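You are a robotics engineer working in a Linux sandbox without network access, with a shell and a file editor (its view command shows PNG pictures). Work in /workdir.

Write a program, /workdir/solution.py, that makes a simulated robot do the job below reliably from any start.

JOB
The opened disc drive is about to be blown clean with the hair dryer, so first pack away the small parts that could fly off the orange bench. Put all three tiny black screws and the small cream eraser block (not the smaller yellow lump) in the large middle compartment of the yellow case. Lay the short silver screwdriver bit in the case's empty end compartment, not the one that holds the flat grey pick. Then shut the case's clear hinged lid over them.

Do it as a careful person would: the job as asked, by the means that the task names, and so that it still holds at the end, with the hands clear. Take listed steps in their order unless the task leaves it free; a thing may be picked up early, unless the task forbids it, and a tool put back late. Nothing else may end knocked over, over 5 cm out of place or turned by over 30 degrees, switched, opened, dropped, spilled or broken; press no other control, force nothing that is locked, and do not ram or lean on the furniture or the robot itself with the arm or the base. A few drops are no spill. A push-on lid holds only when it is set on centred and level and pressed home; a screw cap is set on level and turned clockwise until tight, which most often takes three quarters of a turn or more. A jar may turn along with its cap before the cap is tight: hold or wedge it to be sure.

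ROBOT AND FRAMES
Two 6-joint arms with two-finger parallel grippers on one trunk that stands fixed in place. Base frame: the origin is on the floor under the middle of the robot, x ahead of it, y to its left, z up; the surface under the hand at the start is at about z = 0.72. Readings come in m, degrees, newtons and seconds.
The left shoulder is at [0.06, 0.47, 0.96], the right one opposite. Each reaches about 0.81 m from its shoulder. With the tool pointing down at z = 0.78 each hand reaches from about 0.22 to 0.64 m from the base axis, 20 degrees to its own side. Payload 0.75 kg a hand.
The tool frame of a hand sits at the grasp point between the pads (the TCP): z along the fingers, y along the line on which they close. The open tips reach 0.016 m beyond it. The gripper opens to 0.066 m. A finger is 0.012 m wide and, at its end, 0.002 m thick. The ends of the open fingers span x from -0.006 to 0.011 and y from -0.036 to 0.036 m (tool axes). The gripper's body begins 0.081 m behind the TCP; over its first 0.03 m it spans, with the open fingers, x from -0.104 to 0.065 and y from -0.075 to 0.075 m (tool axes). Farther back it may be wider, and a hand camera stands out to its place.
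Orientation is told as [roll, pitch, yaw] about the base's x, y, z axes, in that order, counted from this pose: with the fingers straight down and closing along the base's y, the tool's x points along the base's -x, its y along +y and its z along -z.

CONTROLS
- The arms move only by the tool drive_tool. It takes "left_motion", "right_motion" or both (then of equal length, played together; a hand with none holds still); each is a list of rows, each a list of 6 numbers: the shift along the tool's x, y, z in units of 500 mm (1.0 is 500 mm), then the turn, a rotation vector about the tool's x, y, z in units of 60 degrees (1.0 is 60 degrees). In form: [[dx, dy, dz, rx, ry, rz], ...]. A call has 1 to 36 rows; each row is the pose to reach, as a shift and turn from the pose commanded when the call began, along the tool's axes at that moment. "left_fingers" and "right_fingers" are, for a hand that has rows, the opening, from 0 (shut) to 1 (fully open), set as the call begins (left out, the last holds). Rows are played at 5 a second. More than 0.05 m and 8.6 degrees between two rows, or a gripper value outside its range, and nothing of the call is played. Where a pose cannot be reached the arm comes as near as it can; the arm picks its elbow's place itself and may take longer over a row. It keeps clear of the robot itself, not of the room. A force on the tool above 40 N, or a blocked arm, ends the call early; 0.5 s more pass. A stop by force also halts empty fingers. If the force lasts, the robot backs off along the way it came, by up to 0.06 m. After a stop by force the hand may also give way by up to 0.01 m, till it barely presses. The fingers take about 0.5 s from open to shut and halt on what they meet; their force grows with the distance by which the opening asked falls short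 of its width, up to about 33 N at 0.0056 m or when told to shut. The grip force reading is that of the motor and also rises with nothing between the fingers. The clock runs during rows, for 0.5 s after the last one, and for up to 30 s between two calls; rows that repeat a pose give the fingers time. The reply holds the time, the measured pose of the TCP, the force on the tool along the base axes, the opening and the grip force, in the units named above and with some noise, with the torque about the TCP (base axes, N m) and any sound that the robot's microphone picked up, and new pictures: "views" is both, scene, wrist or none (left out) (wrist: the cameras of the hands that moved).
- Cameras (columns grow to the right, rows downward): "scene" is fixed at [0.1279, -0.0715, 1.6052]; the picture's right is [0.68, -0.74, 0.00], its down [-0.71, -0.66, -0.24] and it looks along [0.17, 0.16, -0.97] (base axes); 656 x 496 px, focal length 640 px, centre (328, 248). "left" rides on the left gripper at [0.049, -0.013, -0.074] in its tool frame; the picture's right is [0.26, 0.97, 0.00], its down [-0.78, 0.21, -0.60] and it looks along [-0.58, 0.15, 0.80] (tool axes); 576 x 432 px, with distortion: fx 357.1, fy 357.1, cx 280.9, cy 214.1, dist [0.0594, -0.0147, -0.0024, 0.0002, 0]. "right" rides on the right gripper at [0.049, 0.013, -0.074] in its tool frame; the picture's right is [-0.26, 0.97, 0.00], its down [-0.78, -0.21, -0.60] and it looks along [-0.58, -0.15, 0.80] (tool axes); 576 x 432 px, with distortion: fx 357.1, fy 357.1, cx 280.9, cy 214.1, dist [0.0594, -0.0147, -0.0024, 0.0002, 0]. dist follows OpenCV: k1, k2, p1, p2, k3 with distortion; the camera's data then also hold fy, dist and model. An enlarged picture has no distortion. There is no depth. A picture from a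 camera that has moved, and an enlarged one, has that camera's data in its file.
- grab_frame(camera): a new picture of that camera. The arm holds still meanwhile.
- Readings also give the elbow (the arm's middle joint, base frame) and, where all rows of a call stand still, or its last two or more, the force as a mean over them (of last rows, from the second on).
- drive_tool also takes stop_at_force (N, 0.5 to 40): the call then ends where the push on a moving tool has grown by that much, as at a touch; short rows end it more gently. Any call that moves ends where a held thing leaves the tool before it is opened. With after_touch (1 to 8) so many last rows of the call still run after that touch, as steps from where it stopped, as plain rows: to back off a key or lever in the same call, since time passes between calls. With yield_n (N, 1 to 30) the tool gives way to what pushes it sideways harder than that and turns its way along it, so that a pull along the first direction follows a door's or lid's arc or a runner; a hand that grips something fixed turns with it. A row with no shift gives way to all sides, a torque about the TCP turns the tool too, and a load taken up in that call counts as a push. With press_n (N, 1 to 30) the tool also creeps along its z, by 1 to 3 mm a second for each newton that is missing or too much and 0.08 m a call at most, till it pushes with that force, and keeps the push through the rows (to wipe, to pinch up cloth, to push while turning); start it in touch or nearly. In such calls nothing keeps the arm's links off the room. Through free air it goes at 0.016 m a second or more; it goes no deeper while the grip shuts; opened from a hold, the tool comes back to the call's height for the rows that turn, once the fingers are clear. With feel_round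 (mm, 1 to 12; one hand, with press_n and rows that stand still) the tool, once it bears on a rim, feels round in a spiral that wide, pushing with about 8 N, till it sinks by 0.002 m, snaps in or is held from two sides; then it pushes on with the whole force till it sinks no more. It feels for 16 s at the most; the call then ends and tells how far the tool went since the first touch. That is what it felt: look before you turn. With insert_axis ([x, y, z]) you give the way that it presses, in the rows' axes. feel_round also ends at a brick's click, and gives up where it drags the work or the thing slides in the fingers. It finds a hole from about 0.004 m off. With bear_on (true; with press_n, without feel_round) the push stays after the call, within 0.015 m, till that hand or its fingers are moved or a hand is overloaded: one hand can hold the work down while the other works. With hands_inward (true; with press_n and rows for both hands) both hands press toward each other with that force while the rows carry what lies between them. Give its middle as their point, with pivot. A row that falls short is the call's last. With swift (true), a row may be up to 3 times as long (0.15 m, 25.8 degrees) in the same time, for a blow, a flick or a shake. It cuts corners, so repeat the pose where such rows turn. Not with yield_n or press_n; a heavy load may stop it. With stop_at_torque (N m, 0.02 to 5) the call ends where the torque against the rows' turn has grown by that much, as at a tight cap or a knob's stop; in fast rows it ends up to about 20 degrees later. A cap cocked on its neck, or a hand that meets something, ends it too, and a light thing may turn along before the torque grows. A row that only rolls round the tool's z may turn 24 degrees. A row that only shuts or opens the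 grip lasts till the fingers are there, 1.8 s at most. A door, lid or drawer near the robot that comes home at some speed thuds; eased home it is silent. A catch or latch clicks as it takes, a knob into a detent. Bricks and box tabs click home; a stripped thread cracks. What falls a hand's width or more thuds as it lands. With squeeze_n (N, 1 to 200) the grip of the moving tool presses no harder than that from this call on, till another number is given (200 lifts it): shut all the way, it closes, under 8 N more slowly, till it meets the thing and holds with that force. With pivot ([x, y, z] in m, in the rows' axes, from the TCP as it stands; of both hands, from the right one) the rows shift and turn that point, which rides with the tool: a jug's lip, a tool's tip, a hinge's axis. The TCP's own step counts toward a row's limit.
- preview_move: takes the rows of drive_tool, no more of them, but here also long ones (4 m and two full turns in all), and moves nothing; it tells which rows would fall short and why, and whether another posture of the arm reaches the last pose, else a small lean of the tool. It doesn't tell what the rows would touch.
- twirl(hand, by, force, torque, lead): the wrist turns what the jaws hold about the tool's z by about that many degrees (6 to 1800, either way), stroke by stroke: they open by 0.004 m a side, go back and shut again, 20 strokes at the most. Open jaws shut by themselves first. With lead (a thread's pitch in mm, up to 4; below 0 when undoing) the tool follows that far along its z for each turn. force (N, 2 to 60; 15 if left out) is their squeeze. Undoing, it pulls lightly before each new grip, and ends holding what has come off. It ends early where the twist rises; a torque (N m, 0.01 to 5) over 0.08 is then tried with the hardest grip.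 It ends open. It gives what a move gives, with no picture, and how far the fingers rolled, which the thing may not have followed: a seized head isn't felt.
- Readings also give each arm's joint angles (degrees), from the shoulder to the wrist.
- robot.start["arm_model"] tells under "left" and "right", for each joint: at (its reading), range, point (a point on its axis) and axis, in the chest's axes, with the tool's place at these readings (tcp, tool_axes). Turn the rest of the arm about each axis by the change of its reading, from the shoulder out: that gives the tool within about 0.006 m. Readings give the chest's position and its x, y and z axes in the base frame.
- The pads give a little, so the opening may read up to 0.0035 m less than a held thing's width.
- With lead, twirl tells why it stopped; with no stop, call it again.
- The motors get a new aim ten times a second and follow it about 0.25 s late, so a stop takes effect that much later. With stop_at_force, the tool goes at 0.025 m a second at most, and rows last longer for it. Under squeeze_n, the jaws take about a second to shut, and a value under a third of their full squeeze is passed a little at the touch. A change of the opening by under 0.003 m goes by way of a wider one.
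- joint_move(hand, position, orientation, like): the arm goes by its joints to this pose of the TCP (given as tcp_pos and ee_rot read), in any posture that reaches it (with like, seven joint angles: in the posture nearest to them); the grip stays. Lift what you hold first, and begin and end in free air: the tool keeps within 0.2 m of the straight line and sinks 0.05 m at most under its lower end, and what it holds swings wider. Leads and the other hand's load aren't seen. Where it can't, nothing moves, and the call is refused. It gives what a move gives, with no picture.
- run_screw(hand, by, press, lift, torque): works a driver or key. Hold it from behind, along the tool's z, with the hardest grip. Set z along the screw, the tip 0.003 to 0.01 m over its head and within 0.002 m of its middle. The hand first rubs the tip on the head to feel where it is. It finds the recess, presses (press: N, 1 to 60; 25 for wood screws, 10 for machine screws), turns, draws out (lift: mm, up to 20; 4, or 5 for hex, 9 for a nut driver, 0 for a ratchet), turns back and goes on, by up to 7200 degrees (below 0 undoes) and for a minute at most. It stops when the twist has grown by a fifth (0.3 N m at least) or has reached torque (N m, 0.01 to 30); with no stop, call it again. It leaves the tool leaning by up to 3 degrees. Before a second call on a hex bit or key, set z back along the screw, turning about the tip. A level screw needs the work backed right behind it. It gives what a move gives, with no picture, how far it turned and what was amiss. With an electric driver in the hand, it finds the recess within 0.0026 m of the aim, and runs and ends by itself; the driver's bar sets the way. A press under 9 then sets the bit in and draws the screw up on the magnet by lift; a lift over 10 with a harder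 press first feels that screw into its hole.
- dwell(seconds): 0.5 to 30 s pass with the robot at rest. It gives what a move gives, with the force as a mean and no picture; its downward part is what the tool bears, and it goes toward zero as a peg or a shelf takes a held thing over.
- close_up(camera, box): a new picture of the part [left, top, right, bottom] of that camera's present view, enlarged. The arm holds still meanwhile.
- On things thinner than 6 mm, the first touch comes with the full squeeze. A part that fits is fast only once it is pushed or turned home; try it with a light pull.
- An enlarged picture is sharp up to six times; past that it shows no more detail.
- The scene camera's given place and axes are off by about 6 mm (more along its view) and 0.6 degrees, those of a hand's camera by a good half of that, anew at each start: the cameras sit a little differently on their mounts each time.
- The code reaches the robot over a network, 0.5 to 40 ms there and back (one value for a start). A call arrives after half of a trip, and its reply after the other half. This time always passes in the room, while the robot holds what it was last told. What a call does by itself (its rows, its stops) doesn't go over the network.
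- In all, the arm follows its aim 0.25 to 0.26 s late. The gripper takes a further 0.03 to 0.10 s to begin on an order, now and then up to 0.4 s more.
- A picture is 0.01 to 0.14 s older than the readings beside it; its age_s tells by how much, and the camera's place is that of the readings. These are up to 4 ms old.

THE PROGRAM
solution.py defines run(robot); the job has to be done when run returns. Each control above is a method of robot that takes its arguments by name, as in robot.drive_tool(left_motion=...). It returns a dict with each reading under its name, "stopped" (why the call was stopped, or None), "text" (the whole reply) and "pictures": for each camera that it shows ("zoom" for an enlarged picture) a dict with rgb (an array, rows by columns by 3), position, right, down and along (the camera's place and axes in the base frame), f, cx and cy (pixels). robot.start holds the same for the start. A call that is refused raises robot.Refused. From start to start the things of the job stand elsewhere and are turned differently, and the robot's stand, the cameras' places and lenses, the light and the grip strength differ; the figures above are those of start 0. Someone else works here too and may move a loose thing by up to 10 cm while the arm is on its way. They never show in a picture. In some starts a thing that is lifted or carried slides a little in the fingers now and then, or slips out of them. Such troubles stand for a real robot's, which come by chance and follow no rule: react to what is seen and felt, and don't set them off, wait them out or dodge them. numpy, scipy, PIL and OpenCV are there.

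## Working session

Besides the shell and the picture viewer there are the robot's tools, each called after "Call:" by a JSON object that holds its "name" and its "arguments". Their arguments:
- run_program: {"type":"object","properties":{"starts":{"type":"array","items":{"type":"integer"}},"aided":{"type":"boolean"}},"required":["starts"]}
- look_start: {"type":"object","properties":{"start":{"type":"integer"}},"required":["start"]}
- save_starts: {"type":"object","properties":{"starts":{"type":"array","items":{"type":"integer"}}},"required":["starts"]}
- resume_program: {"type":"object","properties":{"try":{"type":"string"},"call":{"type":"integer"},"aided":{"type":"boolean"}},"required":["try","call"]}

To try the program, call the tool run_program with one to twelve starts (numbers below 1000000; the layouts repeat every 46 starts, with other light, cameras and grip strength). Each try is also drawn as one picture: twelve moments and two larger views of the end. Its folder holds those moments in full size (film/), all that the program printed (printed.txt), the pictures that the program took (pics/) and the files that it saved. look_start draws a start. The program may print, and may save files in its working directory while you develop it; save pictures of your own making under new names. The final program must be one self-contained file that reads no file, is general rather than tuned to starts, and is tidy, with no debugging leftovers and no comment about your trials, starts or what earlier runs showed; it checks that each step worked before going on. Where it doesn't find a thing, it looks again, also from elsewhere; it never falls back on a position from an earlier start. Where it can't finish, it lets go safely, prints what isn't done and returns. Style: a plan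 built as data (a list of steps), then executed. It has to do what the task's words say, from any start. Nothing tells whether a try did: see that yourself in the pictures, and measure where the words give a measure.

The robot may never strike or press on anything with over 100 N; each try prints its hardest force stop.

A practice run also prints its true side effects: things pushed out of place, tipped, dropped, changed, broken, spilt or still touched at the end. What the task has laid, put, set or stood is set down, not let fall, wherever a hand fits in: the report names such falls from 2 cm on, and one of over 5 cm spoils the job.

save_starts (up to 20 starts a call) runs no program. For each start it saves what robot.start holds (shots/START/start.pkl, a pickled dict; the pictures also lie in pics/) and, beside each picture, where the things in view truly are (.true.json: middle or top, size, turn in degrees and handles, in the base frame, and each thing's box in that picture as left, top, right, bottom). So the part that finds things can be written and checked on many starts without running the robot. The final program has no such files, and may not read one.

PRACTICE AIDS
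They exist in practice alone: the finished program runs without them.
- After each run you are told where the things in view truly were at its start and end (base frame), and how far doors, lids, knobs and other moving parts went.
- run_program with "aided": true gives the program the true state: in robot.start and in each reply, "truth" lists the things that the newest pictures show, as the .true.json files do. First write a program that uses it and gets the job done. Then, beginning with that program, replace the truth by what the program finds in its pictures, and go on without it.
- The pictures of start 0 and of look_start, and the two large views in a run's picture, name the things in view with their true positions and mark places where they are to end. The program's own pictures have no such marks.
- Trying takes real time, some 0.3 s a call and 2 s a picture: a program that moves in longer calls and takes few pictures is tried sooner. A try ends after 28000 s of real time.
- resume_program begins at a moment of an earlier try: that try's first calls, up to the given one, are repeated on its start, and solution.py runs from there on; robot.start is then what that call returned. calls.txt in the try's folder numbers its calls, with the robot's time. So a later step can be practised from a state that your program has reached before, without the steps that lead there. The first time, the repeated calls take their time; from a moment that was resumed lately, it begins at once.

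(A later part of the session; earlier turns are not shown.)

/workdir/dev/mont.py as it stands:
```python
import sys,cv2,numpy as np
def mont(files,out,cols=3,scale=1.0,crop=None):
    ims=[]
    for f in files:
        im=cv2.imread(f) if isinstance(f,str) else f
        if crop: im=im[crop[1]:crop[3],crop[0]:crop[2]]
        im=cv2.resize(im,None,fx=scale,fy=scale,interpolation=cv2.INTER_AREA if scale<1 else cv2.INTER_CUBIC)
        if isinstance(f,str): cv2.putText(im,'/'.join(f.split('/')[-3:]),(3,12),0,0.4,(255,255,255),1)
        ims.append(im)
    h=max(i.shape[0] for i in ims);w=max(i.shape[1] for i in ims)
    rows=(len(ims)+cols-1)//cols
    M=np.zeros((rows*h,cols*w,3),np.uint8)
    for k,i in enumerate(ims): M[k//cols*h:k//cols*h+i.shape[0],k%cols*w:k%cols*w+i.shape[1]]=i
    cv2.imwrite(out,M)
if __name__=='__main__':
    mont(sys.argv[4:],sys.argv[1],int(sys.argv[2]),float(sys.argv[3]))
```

```bash
cd /workdir; cat > dev/ls2.py <<'E'
import json,pickle,sys,glob,os,numpy as np
names=set()
for s in sorted(int(x) for x in os.listdir('shots')):
    t={}
    for c in ['scene','left','right']:
        for x in json.load(open(f'shots/{s}/pics/000_{c}.true.json'))['things']: t[(x['name'],tuple(x.get('centre',x.get('top'))))]=x; names.add(x['name'])
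    g=lambda n:[x for x in t.values() if x['name']==n]
    l=g('clear case lid')[0]
    print(s,'pivot',l['pivot'],l['axis'][:2],l['now'],'er',[x['centre'][:2] for x in g('eraser')],'bit',[x['centre'][:2] for x in g('driver bit')],'scr',[(x['centre'][:2],x['size'],x['tilt']) for x in g('laptop screw')])
print(names)
E
python3 dev/ls2.py
cat > dev/rect.py <<'E'
import pickle,cv2,numpy as np,sys
from mont import mont
def rect(p,x0=0.1,x1=0.7,y0=-0.45,y1=0.45,res=0.0015,z=0.72):
    xs=np.arange(x1,x0,-res);ys=np.arange(y1,y0,-res)
    X,Y=np.meshgrid(xs,ys,indexing='ij')
    P=np.stack([X,Y,np.full_like(X,z)],-1)-p['position']
    d=P@p['along']
    u=p['cx']+p['f']*(P@p['right'])/d;v=p['cy']+p['f']*(P@p['down'])/d
    return cv2.remap(p['rgb'][...,::-1],u.astype('f4'),v.astype('f4'),cv2.INTER_CUBIC)
if __name__=='__main__':
    ims=[]
    for s in sys.argv[1:]:
        d=pickle.load(open(f'shots/{s}/start.pkl','rb'))
        im=rect(d['pictures']['scene']);cv2.putText(im,s,(5,20),0,0.7,(255,255,255),2);ims.append(im)
    mont(ims,'view/a.png',3)
E
python3 dev/rect.py 0 1 2 3 4 5 6 7 8 9 10 11
```

```text
0 pivot [0.38, -0.111, 0.737] [1.0, 0.0] 110.0 er [[0.305, 0.094]] bit [[0.236, 0.058]] scr []
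1 pivot [0.48, -0.111, 0.737] [1.0, 0.0] 110.0 er [[0.549, 0.126]] bit [[0.369, -0.043]] scr [([0.474, -0.009], [0.005, 0.004, 0.007], 0), ([0.43, -0.153], [0.005, 0.004, 0.006], 0)]
2 pivot [0.488, -0.022, 0.737] [0.71, 0.71] 110.0 er [[0.351, 0.151]] bit [[0.374, 0.019]] scr [([0.577, -0.089], [0.005, 0.004, 0.006], 0)]
3 pivot [0.488, 0.049, 0.737] [0.71, 0.71] 110.0 er [[0.298, 0.185]] bit [[0.322, 0.015]] scr [([0.308, 0.031], [0.005, 0.004, 0.007], 0), ([0.484, 0.014], [0.005, 0.004, 0.006], 0)]
4 pivot [0.48, -0.111, 0.737] [1.0, 0.0] 110.0 er [[0.486, 0.129]] bit [[0.383, 0.098]] scr [([0.413, 0.194], [0.005, 0.004, 0.007], 0), ([0.441, -0.003], [0.005, 0.004, 0.007], 0), ([0.377, -0.168], [0.005, 0.004, 0.006], 0)]
5 pivot [0.524, -0.057, 0.737] [0.71, 0.71] 110.0 er [[0.447, 0.091]] bit [[0.339, -0.122]] scr [([0.453, 0.063], [0.005, 0.004, 0.007], 0), ([0.399, 0.065], [0.005, 0.004, 0.007], 0)]
6 pivot [0.48, -0.111, 0.737] [1.0, 0.0] 110.0 er [[0.51, 0.074]] bit [[0.32, 0.119]] scr [([0.402, 0.103], [0.005, 0.004, 0.007], 0), ([0.423, -0.329], [0.005, 0.004, 0.006], 0)]
7 pivot [0.38, -0.111, 0.737] [1.0, 0.0] 110.0 er [[0.33, 0.111]] bit [[0.28, 0.155]] scr [([0.326, 0.188], [0.005, 0.004, 0.007], 0), ([0.356, -0.004], [0.005, 0.004, 0.007], 0)]
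8 pivot [0.48, -0.111, 0.737] [1.0, 0.0] 110.0 er [[0.509, 0.108]] bit [[0.371, -0.003]] scr [([0.391, 0.188], [0.005, 0.004, 0.007], 0), ([0.473, -0.151], [0.005, 0.004, 0.006], 0)]
9 pivot [0.488, -0.022, 0.737] [0.71, 0.71] 110.0 er [[0.401, 0.066]] bit [[0.238, 0.115]] scr []
10 pivot [0.38, -0.111, 0.737] [1.0, 0.0] 110.0 er [[0.33, 0.101]] bit [[0.376, 0.114]] scr [([0.443, -0.294], [0.005, 0.004, 0.006], 0)]
11 pivot [0.48, -0.111, 0.737] [1.0, 0.0] 110.0 er [[0.43, 0.124]] bit [[0.45, 0.079]] scr [([0.54, -0.268], [0.005, 0.004, 0.006], 0)]
12 pivot [0.48, -0.111, 0.737] [1.0, 0.0] 110.0 er [[0.508, 0.038]] bit [[0.426, -0.01]] scr [([0.428, -0.165], [0.005, 0.004, 0.006], 0)]
13 pivot [0.38, -0.111, 0.737] [1.0, 0.0] 110.0 er [[0.383, 0.098]] bit [[0.432, 0.044]] scr [([0.421, -0.276], [0.005, 0.004, 0.006], 0)]
14 pivot [0.488, -0.022, 0.737] [0.71, 0.71] 110.0 er [[0.333, 0.132]] bit [[0.251, 0.081]] scr [([0.421, 0.078], [0.005, 0.004, 0.007], 0)]
15 pivot [0.524, 0.014, 0.737] [0.71, 0.71] 110.0 er [[0.385, 0.2]] bit [[0.448, 0.156]] scr []
16 pivot [0.524, -0.057, 0.737] [0.71, 0.71] 110.0 er [[0.363, 0.14]] bit [[0.293, 0.023]] scr [([0.429, 0.122], [0.005, 0.004, 0.007], 0), ([0.441, -0.098], [0.005, 0.004, 0.006], 0)]
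17 pivot [0.524, -0.057, 0.737] [0.71, 0.71] 110.0 er [[0.422, 0.05]] bit [[0.366, -0.101]] scr []
18 pivot [0.38, -0.111, 0.737] [1.0, 0.0] 110.0 er [[0.343, 0.014]] bit [[0.407, 0.002]] scr [([0.436, 0.168], [0.005, 0.004, 0.007], 0), ([0.446, -0.194], [0.005, 0.004, 0.006], 0)]
19 pivot [0.524, -0.057, 0.737] [0.71, 0.71] 110.0 er [[0.409, 0.031]] bit [[0.273, -0.045]] scr [([0.448, 0.101], [0.005, 0.004, 0.007], 0)]
20 pivot [0.488, -0.022, 0.737] [0.71, 0.71] 110.0 er [[0.39, 0.117]] bit [[0.301, 0.12]] scr [([0.614, -0.121], [0.005, 0.004, 0.006], 0)]
21 pivot [0.488, -0.022, 0.737] [0.71, 0.71] 110.0 er [[0.305, 0.161]] bit [[0.284, -0.056]] scr [([0.428, -0.209], [0.005, 0.004, 0.006], 0)]
22 pivot [0.488, -0.022, 0.737] [0.71, 0.71] 110.0 er [[0.373, -0.054]] bit [[0.246, 0.033]] scr [([0.399, 0.057], [0.005, 0.004, 0.007], 0), ([0.448, -0.181], [0.005, 0.004, 0.006], 0)]
23 pivot [0.38, -0.111, 0.737] [1.0, 0.0] 110.0 er [[0.419, 0.054]] bit [[0.297, 0.079]] scr [([0.437, -0.219], [0.005, 0.004, 0.006], 0)]
24 pivot [0.43, -0.161, 0.737] [1.0, 0.0] 110.0 er [[0.484, -0.029]] bit [[0.412, 0.088]] scr [([0.481, 0.079], [0.005, 0.004, 0.007], 0)]
25 pivot [0.488, -0.022, 0.737] [0.71, 0.71] 110.0 er [[0.367, 0.139]] bit [[0.367, -0.08]] scr []
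26 pivot [0.48, -0.111, 0.737] [1.0, 0.0] 110.0 er [[0.499, 0.005]] bit [[0.322, -0.04]] scr [([0.329, 0.107], [0.005, 0.004, 0.007], 0)]
27 pivot [0.453, 0.014, 0.737] [0.71, 0.71] 110.0 er [[0.352, 0.177]] bit [[0.339, -0.054]] scr [([0.378, 0.147], [0.005, 0.004, 0.007], 0), ([0.363, -0.117], [0.005, 0.004, 0.006], 0)]
28 pivot [0.38, -0.111, 0.737] [1.0, 0.0] 110.0 er [[0.444, 0.156]] bit [[0.232, 0.074]] scr [([0.303, 0.203], [0.005, 0.004, 0.007], 0), ([0.334, 0.177], [0.005, 0.004, 0.007], 0)]
29 pivot [0.524, -0.057, 0.737] [0.71, 0.71] 110.0 er [[0.394, 0.141]] bit [[0.36, 0.019]] scr []
30 pivot [0.48, -0.111, 0.737] [1.0, 0.0] 110.0 er [[0.425, 0.05]] bit [[0.373, -0.062]] scr [([0.407, 0.122], [0.005, 0.004, 0.007], 0)]
31 pivot [0.488, -0.021, 0.737] [0.71, 0.71] 110.0 er [[0.426, 0.104]] bit [[0.346, 0.13]] scr [([0.431, -0.115], [0.005, 0.004, 0.006], 0)]
32 pivot [0.38, -0.111, 0.737] [1.0, 0.0] 110.0 er [[0.349, 0.143]] bit [[0.421, 0.054]] scr [([0.414, 0.153], [0.005, 0.004, 0.007], 0), ([0.441, -0.315], [0.005, 0.004, 0.006], 0)]
33 pivot [0.524, -0.057, 0.737] [0.71, 0.71] 110.0 er [[0.435, 0.069]] bit [[0.352, 0.066]] scr [([0.476, -0.213], [0.005, 0.004, 0.006], 0)]
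34 pivot [0.488, -0.021, 0.737] [0.71, 0.71] 110.0 er [[0.351, 0.202]] bit [[0.266, 0.061]] scr [([0.494, -0.115], [0.005, 0.004, 0.006], 0)]
35 pivot [0.48, -0.111, 0.737] [1.0, 0.0] 110.0 er [[0.418, 0.103]] bit [[0.363, -0.089]] scr [([0.437, 0.055], [0.005, 0.004, 0.007], 0), ([0.427, -0.203], [0.005, 0.004, 0.006], 0)]
36 pivot [0.488, -0.022, 0.737] [0.71, 0.71] 110.0 er [[0.349, 0.12]] bit [[0.385, -0.09]] scr []
37 pivot [0.48, -0.111, 0.737] [1.0, 0.0] 110.0 er [[0.435, 0.051]] bit [[0.343, 0.081]] scr [([0.5, -0.314], [0.005, 0.004, 0.006], 0)]
38 pivot [0.48, -0.111, 0.737] [1.0, 0.0] 110.0 er [[0.531, 0.035]] bit [[0.441, 0.05]] scr [([0.537, 0.127], [0.005, 0.004, 0.007], 0), ([0.373, 0.181], [0.005, 0.004, 0.007], 0)]
39 pivot [0.524, -0.057, 0.737] [0.71, 0.71] 110.0 er [[0.332, 0.103]] bit [[0.338, -0.061]] scr [([0.399, 0.147], [0.005, 0.004, 0.007], 0)]
40 pivot [0.48, -0.111, 0.737] [1.0, 0.0] 110.0 er [[0.539, 0.076]] bit [[0.35, -0.105]] scr [([0.379, 0.059], [0.005, 0.004, 0.007], 0), ([0.305, 0.143], [0.005, 0.004, 0.007], 0), ([0.53, -0.236], [0.005, 0.004, 0.006], 0)]
41 pivot [0.559, -0.021, 0.737] [0.71, 0.71] 110.0 er [[0.387, 0.055]] bit [[0.266, 0.024]] scr [([0.493, -0.17], [0.005, 0.004, 0.006], 0)]
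42 pivot [0.488, 0.049, 0.737] [0.71, 0.71] 110.0 er [[0.341, 0.24]] bit [[0.385, 0.224]] scr [([0.355, 0.126], [0.005, 0.004, 0.007], 0), ([0.443, -0.059], [0.005, 0.004, 0.006], 0)]
43 pivot [0.48, -0.111, 0.737] [1.0, 0.0] 110.0 er [[0.52, 0.056]] bit [[0.336, 0.149]] scr [([0.359, 0.104], [0.005, 0.004, 0.007], 0), ([0.412, -0.009], [0.005, 0.004, 0.007], 0), ([0.466, -0.26], [0.005, 0.004, 0.006], 0)]
44 pivot [0.48, -0.111, 0.737] [1.0, 0.0] 110.0 er [[0.397, 0.072]] bit [[0.339, -0.093]] scr []
45 pivot [0.48, -0.111, 0.737] [1.0, 0.0] 110.0 er [[0.528, 0.006]] bit [[0.328, 0.097]] scr [([0.424, 0.213], [0.005, 0.004, 0.007], 0)]
46 pivot [0.38, -0.111, 0.737] [1.0, 0.0] 110.0 er [[0.305, 0.094]] bit [[0.236, 0.058]] scr []
47 pivot [0.48, -0.111, 0.737] [1.0, 0.0] 110.0 er [[0.549, 0.126]] bit [[0.369, -0.043]] scr [([0.474, -0.009], [0.005, 0.004, 0.007], 0)]
48 pivot [0.488, -0.022, 0.737] [0.71, 0.71] 110.0 er [[0.351, 0.151]] bit [[0.374, 0.019]] scr [([0.33, 0.134], [0.005, 0.004, 0.007], 0), ([0.577, -0.089], [0.005, 0.004, 0.006], 0)]
49 pivot [0.488, 0.049, 0.737] [0.71, 0.71] 110.0 er [[0.298, 0.185]] bit [[0.322, 0.015]] scr [([0.373, 0.136], [0.005, 0.004, 0.007], 0), ([0.308, 0.031], [0.005, 0.004, 0.007], 0), ([0.484, 0.014], [0.005, 0.004, 0.006], 0)]
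50 pivot [0.48, -0.111, 0.737] [1.0, 0.0] 110.0 er [[0.486, 0.129]] bit [[0.383, 0.098]] scr [([0.413, 0.194], [0.005, 0.004, 0.007], 0), ([0.441, -0.003], [0.005, 0.004, 0.007], 0), ([0.377, -0.168], [0.005, 0.004, 0.006], 0)]
51 pivot [0.524, -0.057, 0.737] [0.71, 0.71] 110.0 er [[0.447, 0.091]] bit [[0.339, -0.122]] scr [([0.453, 0.063], [0.005, 0.004, 0.007], 0), ([0.399, 0.065], [0.005, 0.004, 0.007], 0)]
{'laptop screw', 'screw case', 'prying pick', 'tweezer arm', 'eraser', 'rosin lump', 'flat screwdriver', 'memory module', 'disc tray', 'silver laptop', 'near memory clip', 'opened laptop', 'mains tester', 'tweezers', 'network plug', 'disc drive', 'screw case near well', 'screw case middle well', 'silver laptop lid', 'hair dryer cord', 'solder coil', 'black meter plug', 'red meter plug', 'laser sled', 'multimeter', 'clear case lid', 'far memory clip', 'drive spindle', 'range dial', 'test lead', 'driver bit', 'black laptop lid', 'zero knob'}
```

View /workdir/view/a.png

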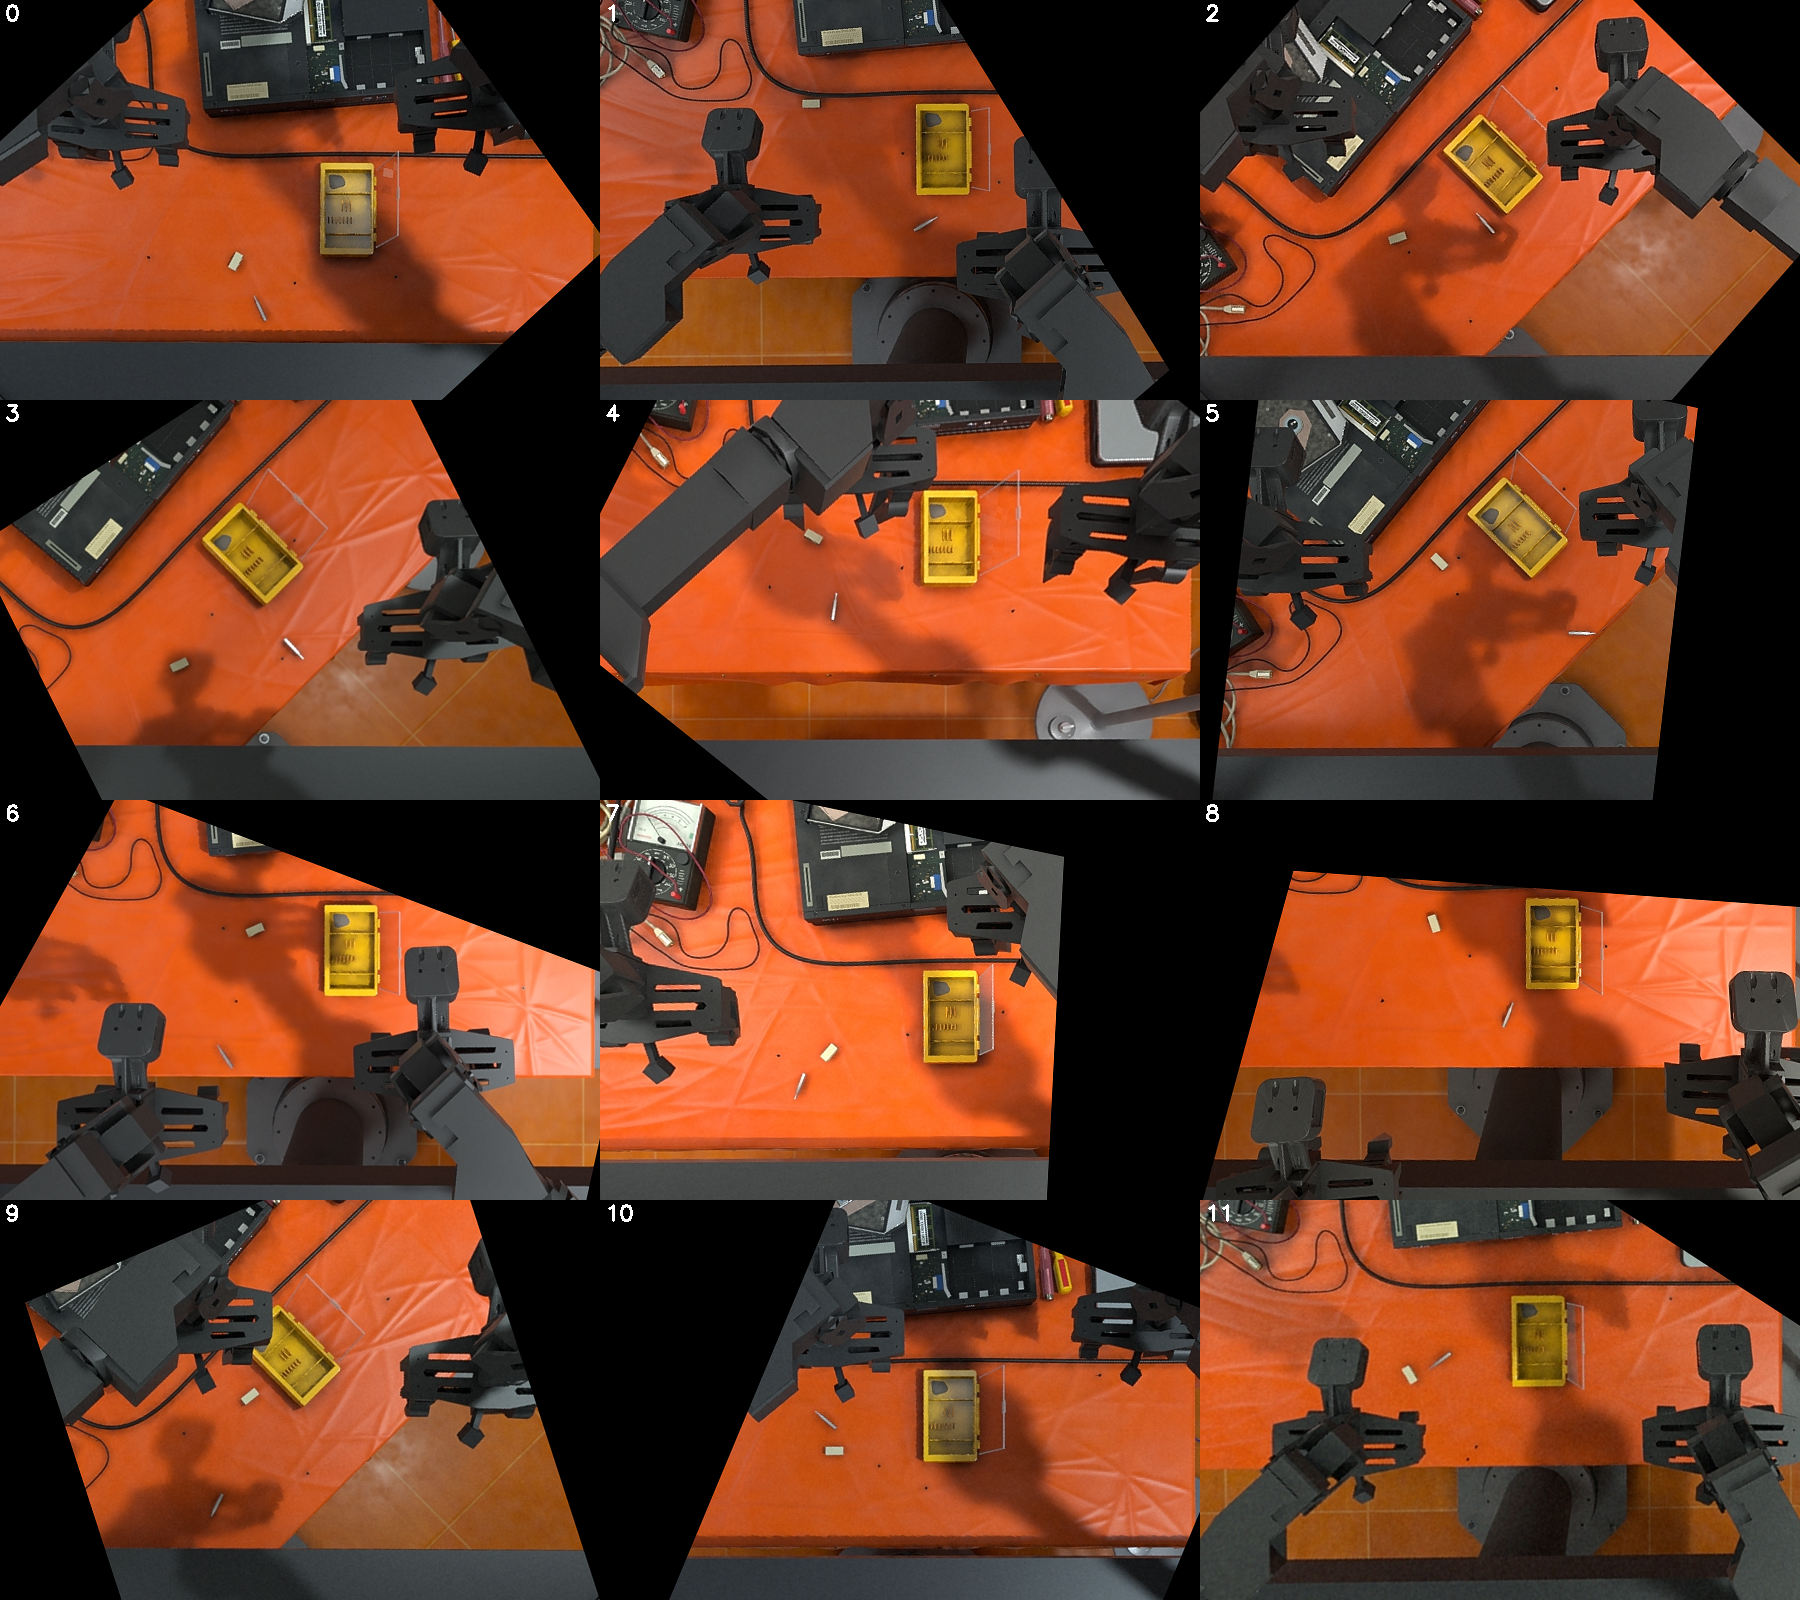

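```bash
cd /workdir; cat > dev/base0.py <<'E'
import numpy as np, cv2, pickle, time
from scipy.spatial.transform import Rotation as Rot
R0=np.diag([-1.,1,-1])
def rot_of(e): return Rot.from_euler('xyz',e,degrees=True).as_matrix()@R0
class B:
    def __init__(s,robot):
        s.r=robot; s.last=robot.start; s.log=[]
    def rec(s,name,kw,rep):
        s.log.append((name,kw,rep))
        if 'left_tcp_pos' in rep: s.last=rep
        return rep
    def call(s,name,**kw): return s.rec(name,kw,getattr(s.r,name)(**kw))
    def pose(s,h): return np.array(s.last[h+'_tcp_pos']),rot_of(s.last[h+'_ee_rot'])
    def rows(s,h,p,R,step=0.03,n=None):
        p0,Rc=s.pose(h)
        d=Rc.T@(np.array(p)-p0); w=Rot.from_matrix(Rc.T@R).as_rotvec(degrees=True)
        n=n or int(max(1,np.ceil(np.linalg.norm(d)/step),np.ceil(np.linalg.norm(w)/8)))
        return [list(np.r_[d*k/n/0.5,w*k/n/60]) for k in range(1,n+1)]
    def go(s,h,p,e,step=0.03,f=None,**kw):
        k={h+'_motion':s.rows(h,p,rot_of(e),step)}
        if f is not None: k[h+'_fingers']=f
        r=s.call('drive_tool',**k,**kw); s.show(h,'go',np.round(p,4),e); return r
    def rel(s,h,d,n=1,f=None,hold=0,**kw):
        p0,Rc=s.pose(h); dd=Rc.T@np.array(d,float)
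        rows=[list(np.r_[dd*k/n/0.5,0,0,0]) for k in range(1,n+1)]
        k={h+'_motion':rows+[rows[-1]]*hold}
        if f is not None: k[h+'_fingers']=f
        r=s.call('drive_tool',**k,**kw); s.show(h,'rel',np.array(d)*1000,'moved',np.round((s.pose(h)[0]-p0)*1000,1)); return r
    def show(s,h,*a):
        l=s.last
        print(len(s.log),l['clock'],*a,'|',l[h+'_tcp_pos'],l[h+'_ee_rot'],'F',l[h+'_force'],'gap',l[h+'_finger_gap'],l[h+'_finger_force'],l['stopped'])
    def save(s):
        pickle.dump([('start',{},s.r.start)]+s.log,open('log.pkl','wb'))
E
cat > dev/e1.py <<'E'
def proj(p,X):
    d=np.array(X)-p['position']; z=d@p['along']
    return p['cx']+p['f']*(d@p['right'])/z,p['cy']+p['f']*(d@p['down'])/z
def run(robot):
    b=B(robot)
    import os,sys; print(os.getcwd(),os.listdir('.'),os.cpu_count(),sys.version)
    try:
        r=b.call('drive_tool',left_motion=b.rows('left',[0.33,0.45,0.95],rot_of([0,0,0]),n=10),right_motion=b.rows('right',[0.33,-0.5,0.95],rot_of([0,0,0]),n=10),views='scene')
        print(r['text']); print(r.keys())
        sc=r['pictures']['scene']
        for X,w in (([0.38,-0.085,0.74],70),([0.27,0.06,0.72],55),([0.28,-0.15,0.72],55)):
            u,v=proj(sc,X)
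            r=b.call('close_up',camera='scene',box=[int(u-w),int(v-w),int(u+w),int(v+w)])
            print(r['text'],r.keys(),{k:(v if k!='rgb' else v.shape) for k,v in r['pictures']['zoom'].items()})
            print([t for t in r.get('truth',[]) if 'screw' in t['name']])
        b.go('left',[0.31,0.1,0.85],[0,0,0],views='wrist')
        b.go('left',[0.31,0.1,0.85],[0,0,0],f=0.4,views='wrist')
        b.go('left',[0.31,0.1,0.85],[0,0,0],f=0,views='wrist')
        b.go('left',[0.305,0.094,0.78],[0,0,0],f=0.4,views='both')
        for d in ([0,0,0],[0.002,0,0],[0.002,0,0],[0.002,0,0],[0.002,0,0],[-0.002,0,0],[-0.002,0,0],[-0.002,0,0],[-0.002,0,0],[0,0.002,0],[0,0.002,0],[0,0.002,0],[0,0.002,0],[0,-0.002,0],[0,-0.002,0],[0,-0.002,0],[0,-0.002,0],[0,0,0.002],[0,0,0.002],[0,0,0.002],[0,0,0.002],[0,0,-0.002],[0,0,-0.002],[0,0,-0.002],[0,0,-0.002]):
            b.rel('left',d)
        b.go('left',[0.36,0.13,0.765],[0,0,0],f=0.3,views='wrist')
        for k in range(14):
            b.rel('left',[0,0,-0.003])
        b.call('grab_frame',camera='left')
        for k in range(8):
            b.rel('left',[0,0,0.003])
        b.go('left',[0.36,0.13,0.85],[0,0,0])
        b.go('left',[0.375,-0.06,0.85],[0,0,-90],views='both')
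        b.go('left',[0.375,-0.06,0.80],[0,0,-90],views='both')
        b.go('left',[0.375,0.0,0.87],[0,0,0],f=0.2)
        b.go('right',[0.375,-0.25,0.87],[0,0,90],f=1)
        b.go('right',[0.375,-0.2,0.87],[50,0,90][:0]+[0,-45,90],f=1,views='both')
        b.go('left',[0.375,0.0,0.87],[0,0,-90],f=0.2)
        b.call('grab_frame',camera='right')
    finally:
        b.save()
E
cat dev/base0.py dev/e1.py > solution.py
```

```text
(no output)
```

Call:
{"name": "run_program", "arguments": {"starts": [0], "aided": true}}

```text
start 0: the program ran to its end; ended at 59 s after 65 calls; force stops 0; side effects: none; picture: runs/004_start0/film.png
truly, at the start (base frame, m): screw case middle well top [0.375, -0.072, 0.723], turned -90.0 degrees; eraser middle [0.305, 0.094, 0.723], turned 152.0 degrees; driver bit middle [0.236, 0.058, 0.723], turned 25.0 degrees; screw case near well top [0.333, -0.072, 0.723], turned -90.0 degrees; clear case lid middle [0.38, -0.126, 0.774], turned to 110.0 degrees (shut 0.0, open 180.0); red meter plug middle [0.551, 0.316, 0.758], turned -102.0 degrees; test lead middle [0.507, 0.325, 0.73]; prying pick middle [0.424, -0.055, 0.724], turned -90.0 degrees; screw case middle [0.38, -0.07, 0.729], turned -90.0 degrees; zero knob middle [0.604, 0.308, 0.755], turned to -0.0 degrees (shut -90.0, open 90.0); hair dryer cord middle [0.493, -0.253, 0.726]; range dial middle [0.587, 0.352, 0.756], turned to -0.0 degrees (shut 0.0, open 330.0); test lead middle [0.607, 0.364, 0.748]; multimeter middle [0.623, 0.343, 0.737], turned -102.0 degrees; laser sled middle [0.685, 0.085, 0.76], slid to 0.0 (shut 0.0, open 0.016); near memory clip middle [0.617, -0.038, 0.748], turned to 0.0 degrees (shut 0.0, open 4.0)
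truly, at the end (base frame, m): laptop screw middle [0.274, 0.007, 0.723], turned 10.0 degrees; screw case middle well top [0.375, -0.072, 0.723], turned -90.0 degrees; laptop screw middle [0.284, -0.143, 0.723], turned -134.0 degrees; eraser middle [0.305, 0.094, 0.723], turned 152.0 degrees; driver bit middle [0.236, 0.058, 0.723], turned 25.0 degrees; screw case near well top [0.333, -0.072, 0.723], turned -90.0 degrees; clear case lid middle [0.38, -0.126, 0.774], turned to 110.0 degrees (shut 0.0, open 180.0); screw case middle [0.38, -0.07, 0.729], turned -90.0 degrees; prying pick middle [0.424, -0.055, 0.724], turned -90.0 degrees; hair dryer cord middle [0.493, -0.253, 0.726]; mains tester middle [0.622, -0.211, 0.727], turned 5.0 degrees; flat screwdriver middle [0.665, -0.221, 0.729], turned 11.0 degrees; near memory clip middle [0.617, -0.038, 0.748], turned to 0.0 degrees (shut 0.0, open 4.0); memory module middle [0.651, -0.03, 0.746], turned -85.0 degrees; opened laptop middle [0.646, -0.019, 0.74], turned -85.0 degrees; black laptop lid middle [0.645, -0.019, 0.723], turned to -0.0 degrees (shut 0.0, open 125.0)
truly, parts that move: clear case lid turns from 0 (shut) to 180 (open) degrees: 110 at the start, 110 to 110 on the way, 110 at the end; zero knob turns from -90 (shut) to 90 (open) degrees: -0 at the start, -0 to -0 on the way, -0 at the end; range dial turns from 0 (shut) to 330 (open) degrees: -0 at the start, -0 to -0 on the way, -0 at the end; laser sled slides from 0 (shut) to 16 (open) mm: 0 at the start, 0 to 0 on the way, 0 at the end; near memory clip turns from 0 (shut) to 4 (open) degrees: 0 at the start, 0 to 0 on the way, 0 at the end; silver laptop lid turns from 0 (shut) to 130 (open) degrees: -0 at the start, -0 to -0 on the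 way, -0 at the end; black laptop lid turns from 0 (shut) to 125 (open) degrees: -0 at the start, -0 to -0 on the way, -0 at the end; far memory clip turns from 0 (shut) to 4 (open) degrees: 0 at the start, 0 to 0 on the way, 0 at the end
ap 0.0198 0.0 None
45 35.8 rel [ 0.  0. -3.] moved [ 0.8 -0.5 -1.3] | [0.36, 0.1264, 0.7381] [-0.5, -0.4, -0.1] F [-8.3, 7.7, 7.6] gap 0.0198 0.1 None
46 36.6 rel [ 0.  0. -3.] moved [ 0.1 -0.3  0. ] | [0.3601, 0.1261, 0.7381] [-0.6, -0.4, -0.3] F [-7.8, 7.4, 12.7] gap 0.0195 0.1 None
47 37.3 rel [ 0.  0. -3.] moved [ 0.1 -0.2 -0.1] | [0.3602, 0.1259, 0.738] [-0.6, -0.4, -0.4] F [-13.8, 15.8, 17.3] gap 0.0192 0.1 None
48 38.0 rel [ 0.  0. -3.] moved [-0.2 -0.1 -0.1] | [0.36, 0.1258, 0.7379] [-0.6, -0.4, -0.4] F [-12.2, 13.6, 22.7] gap 0.0189 0.1 None
50 38.7 rel [0. 0. 3.] moved [0. 0. 0.] | [0.36, 0.1258, 0.7379] [-0.6, -0.4, -0.5] F [-12.0, 13.6, 18.1] gap 0.0186 0.1 None
51 39.4 rel [0. 0. 3.] moved [-0.1  0.   0.1] | [0.3599, 0.1258, 0.738] [-0.6, -0.4, -0.5] F [-9.1, 11.6, 14.9] gap 0.0189 0.1 None
52 40.2 rel [0. 0. 3.] moved [0.  0.3 0. ] | [0.3599, 0.1261, 0.738] [-0.5, -0.3, -0.5] F [-6.5, 6.8, 7.6] gap 0.0192 0.1 None
53 40.9 rel [0. 0. 3.] moved [-0.1  0.2  0.1] | [0.3598, 0.1263, 0.7381] [-0.5, -0.3, -0.5] F [-3.4, 3.3, 2.8] gap 0.0198 0.0 None
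54 41.6 rel [0. 0. 3.] moved [0.2 0.1 0.2] | [0.36, 0.1264, 0.7383] [-0.4, -0.2, -0.3] F [-5.5, 5.6, -1.6] gap 0.0202 0.1 None
55 42.3 rel [0. 0. 3.] moved [-0.7  1.   0. ] | [0.3593, 0.1274, 0.7383] [-0.1, 0.0, -0.3] F [1.2, -2.2, -3.5] gap 0.0198 0.2 None
56 43.0 rel [0. 0. 3.] moved [-0.6  0.8  0.2] | [0.3587, 0.1282, 0.7385] [0.1, 0.2, -0.2] F [5.3, -5.9, -5.8] gap 0.0198 0.1 None
57 43.7 rel [0. 0. 3.] moved [-0.9  0.8 -0.1] | [0.3578, 0.129, 0.7384] [0.3, 0.4, -0.2] F [8.4, -8.6, -8.0] gap 0.0198 0.0 None
58 45.0 go [0.36 0.13 0.85] [0, 0, 0] | [0.3572, 0.1332, 0.8448] [0.5, 0.5, 0.1] F [-0.6, 0.7, -7.7] gap 0.0198 0.0 None
59 47.8 go [ 0.375 -0.06   0.85 ] [0, 0, -90] | [0.3775, -0.0396, 0.8695] [1.0, -1.3, -79.2] F [-7.7, 12.9, 1.5] gap 0.0198 0.1 None
60 48.7 go [ 0.375 -0.06   0.8  ] [0, 0, -90] | [0.3755, -0.0446, 0.8474] [1.0, -1.0, -82.8] F [-4.7, 10.1, 2.8] gap 0.0198 0.0 None
61 51.5 go [0.375 0.    0.87 ] [0, 0, 0] | [0.3713, 0.0013, 0.848] [1.5, 1.0, -0.8] F [16.9, -25.6, -2.7] gap 0.0131 0.0 None
62 54.4 go [ 0.375 -0.25   0.87 ] [0, 0, 90] | [0.3773, -0.2522, 0.8727] [-0.5, 0.4, 89.4] F [-11.2, -7.6, -0.7] gap 0.0659 0.1 None
63 56.1 go [ 0.375 -0.2    0.87 ] [0, -45, 90] | [0.3769, -0.1959, 0.8732] [-1.4, -44.7, 91.9] F [1.0, 1.9, 4.5] gap 0.0659 0.0 None
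64 59.0 go [0.375 0.    0.87 ] [0, 0, -90] | [0.3751, 0.0004, 0.8677] [-0.4, 0.4, -89.6] F [10.7, -17.2, -2.6] gap 0.0131 0.1 None
```

```bash
cd /workdir; ls runs/004_start0 runs/004_start0/pics; cut -c1-400 runs/004_start0/printed.txt | head -80; head -5 runs/004_start0/calls.txt | cut -c1-300
```

```text
runs/004_start0:
calls.txt
film
film.png
log.pkl
pics
printed.txt
solution.py

runs/004_start0/pics:
000_left.json
000_left.png
000_right.json
000_right.png
000_scene.json
000_scene.png
001_scene.json
001_scene.png
002_zoom.json
002_zoom.png
003_zoom.json
003_zoom.png
004_zoom.json
004_zoom.png
005_left.json
005_left.png
006_left.json
006_left.png
007_left.json
007_left.png
009_left.json
009_left.png
009_scene.json
009_scene.png
038_left.json
038_left.png
055_left.json
055_left.png
066_left.json
066_left.png
066_scene.json
066_scene.png
067_left.json
067_left.png
067_scene.json
067_scene.png
071_right.json
071_right.png
071_scene.json
071_scene.png
073_right.json
073_right.png
/workdir/runs/004_start0 ['.link', 'solution.py', 'printed.txt', 'pics'] 2 3.13.15 (main, Aug  5 2026, 12:25:43) [GCC 15.3.0]
clock: 2.7
left_tcp_pos: [0.3307, 0.449, 0.9484]
left_ee_rot: [-0.6, 0.3, -0.2]
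left_force: [12.9, -2.2, -0.7]
left_ft_torque: [0.09, -0.18, 0.0]
left_finger_gap: 0.0659
left_finger_force: 0.2
left_joint angles: [4.0, -11.8, 0.0, 124.9, 0.7, 67.2, 3.5]
left_elbow: [0.0571, 0.4699, 1.266]
right_tcp_pos: [0.3298, -0.5005, 0.9457]
right_ee_rot: [0.8, 0.8, 0.2]
right_force: [12.7, -1.1, 1.2]
right_ft_torque: [-0.01, 0.4, 0.02]
right_finger_gap: 0.0659
right_finger_force: 0.0
right_joint angles: [-6.9, -11.2, 0.0, 124.9, 0.7, 67.3, -7.4]
right_elbow: [0.06, -0.4698, 1.2662]
left joints allow a turn about the tool's z of: [170.0, -170.0]
right joints allow a turn about the tool's z of: [180.0, -160.0]
chest position: [0.0, 0.0001, 0.9599]
chest axes: [[1.0, 0.0, 0.0], [0.0, 1.0, 0.0], [0.0, 0.0, 1.0]]
dict_keys(['stopped', 'text', 'clock', 'left_tcp_pos', 'left_ee_rot', 'left_force', 'left_ft_torque', 'left_finger_gap', 'left_finger_force', 'left_joint angles', 'left_elbow', 'right_tcp_pos', 'right_ee_rot', 'right_force', 'right_ft_torque', 'right_finger_gap', 'right_finger_force', 'right_joint angles', 'right_elbow', "left joints allow a turn about the tool's z of", "right joints allow a turn 
3.54 times; it has an f, cx and cy of its own dict_keys(['stopped', 'text', '3.54 times; it has an f, cx and cy of its own', 'truth', 'pictures']) {'position': array([ 0.1279, -0.0715,  1.6052]), 'right': array([ 0.6776, -0.7354,  0.    ]), 'down': array([-0.7144, -0.6582, -0.2377]), 'along': array([ 0.1748,  0.1611, -0.9713]), 'f': 2267.4, 'cx': -136.1, 'cy': 163.0, 'age_s': 0.114, 'rgb': (496, 6
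[{'name': 'screw case middle well', 'top': [0.375, -0.072, 0.723], 'size': [0.064, 0.056], 'yaw': -90.0}, {'name': 'screw case near well', 'top': [0.333, -0.072, 0.723], 'size': [0.064, 0.02], 'yaw': -90.0}]
4.51 times; it has an f, cx and cy of its own dict_keys(['stopped', 'text', '4.51 times; it has an f, cx and cy of its own', 'truth', 'pictures']) {'position': array([ 0.1279, -0.0715,  1.6052]), 'right': array([ 0.6776, -0.7354,  0.    ]), 'down': array([-0.7144, -0.6582, -0.2377]), 'along': array([ 0.1748,  0.1611, -0.9713]), 'f': 2885.8, 'cx': 332.5, 'cy': 180.4, 'age_s': 0.087, 'rgb': (496, 65
[{'name': 'laptop screw', 'centre': [0.274, 0.007, 0.723], 'size': [0.005, 0.004, 0.007], 'yaw': 10.0, 'tilt': 0, 'foot_top_z': [0.72, 0.727]}, {'name': 'screw case middle well', 'top': [0.375, -0.072, 0.723], 'size': [0.064, 0.056], 'yaw': -90.0}, {'name': 'screw case near well', 'top': [0.333, -0.072, 0.723], 'size': [0.064, 0.02], 'yaw': -90.0}]
4.51 times; it has an f, cx and cy of its own dict_keys(['stopped', 'text', '4.51 times; it has an f, cx and cy of its own', 'truth', 'pictures']) {'position': array([ 0.1279, -0.0715,  1.6052]), 'right': array([ 0.6776, -0.7354,  0.    ]), 'down': array([-0.7144, -0.6582, -0.2377]), 'along': array([ 0.1748,  0.1611, -0.9713]), 'f': 2885.8, 'cx': -199.6, 'cy': -257.0, 'age_s': 0.097, 'rgb': (496, 
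[{'name': 'screw case middle well', 'top': [0.375, -0.072, 0.723], 'size': [0.064, 0.056], 'yaw': -90.0}, {'name': 'laptop screw', 'centre': [0.284, -0.143, 0.723], 'size': [0.005, 0.004, 0.006], 'yaw': -134.0, 'tilt': 0, 'foot_top_z': [0.72, 0.726]}, {'name': 'screw case near well', 'top': [0.333, -0.072, 0.723], 'size': [0.064, 0.02], 'yaw': -90.0}]
5 5.9 go [0.31 0.1  0.85] [0, 0, 0] | [0.3139, 0.1034, 0.8526] [0.1, -0.7, 0.5] F [-8.0, 12.6, -0.2] gap 0.0659 0.0 None
6 6.6 go [0.31 0.1  0.85] [0, 0, 0] | [0.3095, 0.0995, 0.8502] [0.4, -0.1, 0.1] F [-7.8, 11.0, 2.2] gap 0.0259 0.1 None
7 7.8 go [0.31 0.1  0.85] [0, 0, 0] | [0.3092, 0.0982, 0.8498] [0.0, 0.0, -0.4] F [-1.5, 2.7, 2.9] gap 0.0 25.8 None
8 9.0 go [0.305 0.094 0.78 ] [0, 0, 0] | [0.3079, 0.0918, 0.7831] [-0.4, -0.1, 0.1] F [1.6, -1.6, 4.8] gap 0.0259 0.1 None
9 9.7 rel [0 0 0] moved [-0.3 -0.4 -0.5] | [0.3076, 0.0914, 0.7826] [-0.6, -0.1, 0.1] F [2.3, -1.9, 5.1] gap 0.0259 0.1 None
10 10.4 rel [2. 0. 0.] moved [-0.3  0.5 -1.1] | [0.3073, 0.0919, 0.7815] [-0.5, -0.1, 0.1] F [-2.0, 3.6, 4.6] gap 0.0259 0.1 None
11 11.1 rel [2. 0. 0.] moved [ 0.4  0.6 -1.2] | [0.3077, 0.0925, 0.7803] [-0.3, 0.0, 0.1] F [-3.5, 3.5, 5.4] gap 0.0259 0.1 None
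12 11.8 rel [2. 0. 0.] moved [ 1.1  1.6 -1.7] | [0.3088, 0.0941, 0.7786] [-0.2, 0.1, 0.1] F [-7.7, 10.7, 4.2] gap 0.0259 0.0 None
13 12.6 rel [2. 0. 0.] moved [1.9 0.4 0.4] | [0.3107, 0.0945, 0.779] [-0.2, 0.1, 0.1] F [-8.4, 12.1, 3.4] gap 0.0259 0.0 None
14 13.3 rel [-2.  0.  0.] moved [0.5 0.  0. ] | [0.3112, 0.0945, 0.779] [-0.2, 0.1, 0.2] F [-0.5, 0.5, 1.9] gap 0.0259 0.0 None
15 14.0 rel [-2.  0.  0.] moved [-0.7 -0.2 -0.1] | [0.3105, 0.0943, 0.7789] [-0.2, 0.1, 0.1] F [3.6, -4.2, 1.3] gap 0.0259 0.1 None
16 14.7 rel [-2.  0.  0.] moved [-2.3  0.1 -1.3] | [0.3082, 0.0944, 0.7776] [0.0, 0.2, 0.1] F [4.7, -4.8, 1.6] gap 0.0259 0.1 None
17 15.4 rel [-2.  0.  0.] moved [-2.7  1.1 -1.8] | [0.3055, 0.0955, 0.7758] [0.2, 0.3, 0.1] F [4.7, -7.1, 0.3] gap 0.0259 0.1 None
18 16.1 rel [0. 2. 0.] moved [-1.   1.9 -1.7] | [0.3045, 0.0974, 0.7741] [0.4, 0.4, 0.1] F [5.4, -8.3, -0.8] gap 0.0259 0.0 None
19 16.9 rel [0. 2. 0.] moved [-1.4  1.8 -1.3] | [0.3031, 0.0992, 0.7728] [0.6, 0.6, 0.1] F [7.1, -8.2, -2.3] gap 0.0259 0.1 None
20 17.6 rel [0. 2. 0.] moved [-1.1  1.9 -1.9] | [0.302, 0.1011, 0.7709] [0.7, 0.7, 0.1] F [6.0, -10.3, -2.5] gap 0.0259 0.0 None
21 18.3 rel [0. 2. 0.] moved [ 0.1  2.5 -1.7] | [0.3021, 0.1036, 0.7692] [0.8, 0.8, 0.1] F [6.7, -10.6, -4.2] gap 0.0259 0.2 None
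22 19.0 rel [ 0. -2.  0.] moved [-0.1  0.1  0.1] | [0.302, 0.1037, 0.7693] [0.8, 0.8, 0.1] F [-1.1, 4.3, -4.3] gap 0.0259 0.1 None
23 19.7 rel [ 0. -2.  0.] moved [ 0.7 -1.   1.2] | [0.3027, 0.1027, 0.7705] [0.8, 0.7, 0.1] F [-4.1, 5.8, -3.2] gap 0.0259 0.2 None
24 20.4 rel [ 0. -2.  0.] moved [ 0.1 -2.3  1.5] | [0.3028, 0.1004, 0.772] [0.6, 0.6, 0.1] F [-3.9, 7.5, -3.2] gap 0.0259 0.1 None
25 21.1 rel [ 0. -2.  0.] moved [ 0.6 -1.4  1.2] | [0.3034, 0.099, 0.7732] [0.5, 0.5, 0.1] F [-4.6, 8.1, -0.8] gap 0.0259 0.2 None
26 21.9 rel [0. 0. 2.] moved [-0.7 -0.5  0.2] | [0.3027, 0.0985, 0.7734] [0.6, 0.6, 0.1] F [-2.8, 5.4, -2.4] gap 0.0259 0.1 None
27 22.6 rel [0. 0. 2.] moved [-0.2  0.2  0.2] | [0.3025, 0.0987, 0.7736] [0.7, 0.7, 0.1] F [-2.9, 4.2, -3.9] gap 0.0259 0.1 None
28 23.3 rel [0. 0. 2.] moved [-0.2  0.5  0.7] | [0.3023, 0.0992, 0.7743] [0.9, 0.8, 0.1] F [-2.5, 4.9, -4.3] gap 0.0259 0.0 None
29 24.0 rel [0. 0. 2.] moved [-0.5  0.5  0.2] | [0.3018, 0.0997, 0.7745] [1.1, 0.9, 0.1] F [-0.8, 0.7, -5.5] gap 0.0259 0.0 None
30 24.7 rel [ 0.  0. -2.] moved [ 0.1 -0.2  0.2] | [0.3019, 0.0995, 0.7747] [1.1, 0.9, 0.1] F [-1.2, 0.7, -3.9] gap 0.0259 0.0 None
31 25.4 rel [ 0.  0. -2.] moved [ 0.4 -0.3  0.3] | [0.3023, 0.0992, 0.775] [1.0, 0.9, 0.1] F [-1.4, 2.9, -2.5] gap 0.0259 0.1 None
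32 26.1 rel [ 0.  0. -2.] moved [ 0.9 -1.5  0. ] | [0.3032, 0.0977, 0.775] [0.6, 0.6, 0.1] F [-0.6, 0.3, -0.2] gap 0.0259 0.0 None
33 26.9 rel [ 0.  0. -2.] moved [ 0.3 -0.5  0. ] | [0.3035, 0.0972, 0.775] [0.5, 0.5, 0.1] F [-4.0, 5.5, 0.7] gap 0.0259 0.1 None
34 28.0 go [0.36  0.13  0.765] [0, 0, 0] | [0.3568, 0.1267, 0.7703] [-0.3, -0.2, 0.0] F [-8.8, 9.2, 5.0] gap 0.0198 0.1 None
35 28.7 rel [ 0.  0. -3.] moved [ 1.1 -0.1 -2.6] | [0.3579, 0.1266, 0.7677] [-0.5, -0.3, -0.1] F [-7.1, 6.9, 4.5] gap 0.0198 0.2 None
36 29.4 rel [ 0.  0. -3.] moved [ 0.2  0.7 -3.1] | [0.3581, 0.1273, 0.7646] [-0.4, -0.2, -0.1] F [-8.8, 9.1, 5.4] gap 0.0198 0.0 None
37 30.1 rel [ 0.  0. -3.] moved [ 0.3 -0.4 -3. ] | [0.3584, 0.1269, 0.7616] [-0.4, -0.3, -0.1] F [-7.3, 7.7, 5.9] gap 0.0198 0.1 None
38 30.8 rel [ 0.  0. -3.] moved [ 0.2  0.2 -3.4] | [0.3586, 0.1271, 0.7582] [-0.4, -0.3, -0.1] F [-7.0, 7.8, 4.8] gap 0.0198 0.1 None
39 31.6 rel [ 0.  0. -3.] moved [ 0.3  0.1 -2.4] | [0.3589, 0.1272, 0.7558] [-0.4, -0.3, -0.1] F [-7.6, 8.1, 4.6] gap 0.0198 0.1 None
40 32.3 rel [ 0.  0. -3.] moved [ 0.1 -0.1 -3.9] | [0.359, 0.1271, 0.7519] [-0.4, -0.3, -0.1] F [-7.9, 8.3, 4.8] gap 0.0198 0.0 None
41 33.0 rel [ 0.  0. -3.] moved [ 0.   0.3 -2.6] | [0.359, 0.1274, 0.7493] [-0.4, -0.3, 0.0] F [-6.9, 8.0, 5.0] gap 0.0198 0.1 None
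42 33.7 rel [ 0.  0. -3.] moved [-0.1  0.  -2.4] | [0.3589, 0.1274, 0.7469] [-0.4, -0.3, 0.0] F [-6.4, 7.8, 5.4] gap 0.0198 0.0 None
43 34.4 rel [ 0.  0. -3.] moved [ 0.1  0.  -3.9] | [0.359, 0.1274, 0.743] [-0.4, -0.3, 0.0] F [-7.6, 6.6, 4.9] gap 0.0198 0.0 None
44 35.1 rel [ 0.  0. -3.] moved [ 0.2 -0.5 -3.6] | [0.3592, 0.1269, 0.7394] [-0.3, -0.2, 0.0] F [-9.1, 9.0, 5.1] gap 0.0198 0.0 None
45 35.8 rel [ 0.  0. -3.] moved [ 0.8 -0.5 -1.3] | [0.36, 0.1264, 0.7381] [-0.5, -0.4, -0.1] F [-8.3, 7.7, 7.6] gap 0.0198 0.1 None
46 36.6 rel [ 0.  0. -3.] moved [ 0.1 -0.3  0. ] | [0.3601, 0.1261, 0.7381] [-0.6, -0.4, -0.3] F [-7.8, 7.4, 12.7] gap 0.0195 0.1 None
47 37.3 rel [ 0.  0. -3.] moved [ 0.1 -0.2 -0.1] | [0.3602, 0.1259, 0.738] [-0.6, -0.4, -0.4] F [-13.8, 15.8, 17.3] gap 0.0192 0.1 None
48 38.0 rel [ 0.  0. -3.] moved [-0.2 -0.1 -0.1] | [0.36, 0.1258, 0.7379] [-0.6, -0.4, -0.4] F [-12.2, 13.6, 22.7] gap 0.0189 0.1 None
50 38.7 rel [0. 0. 3.] moved [0. 0. 0.] | [0.36, 0.1258, 0.7379] [-0.6, -0.4, -0.5] F [-12.0, 13.6, 18.1] gap 0.0186 0.1 None
51 39.4 rel [0. 0. 3.] moved [-0.1  0.   0.1] | [0.3599, 0.1258, 0.738] [-0.6, -0.4, -0.5] F [-9.1, 11.6, 14.9] gap 0.0189 0.1 None
52 40.2 rel [0. 0. 3.] moved [0.  0.3 0. ] | [0.3599, 0.1261, 0.738] [-0.5, -0.3, -0.5] F [-6.5, 6.8, 7.6] gap 0.0192 0.1 None
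53 40.9 rel [0. 0. 3.] moved [-0.1  0.2  0.1] | [0.3598, 0.1263, 0.7381] [-0.5, -0.3, -0.5] F [-3.4, 3.3, 2.8] gap 0.0198 0.0 None
54 41.6 rel [0. 0. 3.] moved [0.2 0.1 0.2] | [0.36, 0.1264, 0.7383] [-0.4, -0.2, -0.3] F [-5.5, 5.6, -1.6] gap 0.0202 0.1 None
55 42.3 rel [0. 0. 3.] moved [-0.7  1.   0. ] | [0.3593, 0.1274, 0.7383] [-0.1, 0.0, -0.3] F [1.2, -2.2, -3.5] gap 0.0198 0.2 None
56 43.0 rel [0. 0. 3.] moved [-0.6  0.8  0.2] | [0.3587, 0.1282, 0.7385] [0.1, 0.2, -0.2] F [5.3, -5.9, -5.8] gap 0.0198 0.1 None
1 2.7 s drive_tool
2 2.7 s close_up
3 2.7 s close_up
4 2.7 s close_up
5 5.9 s drive_tool
```

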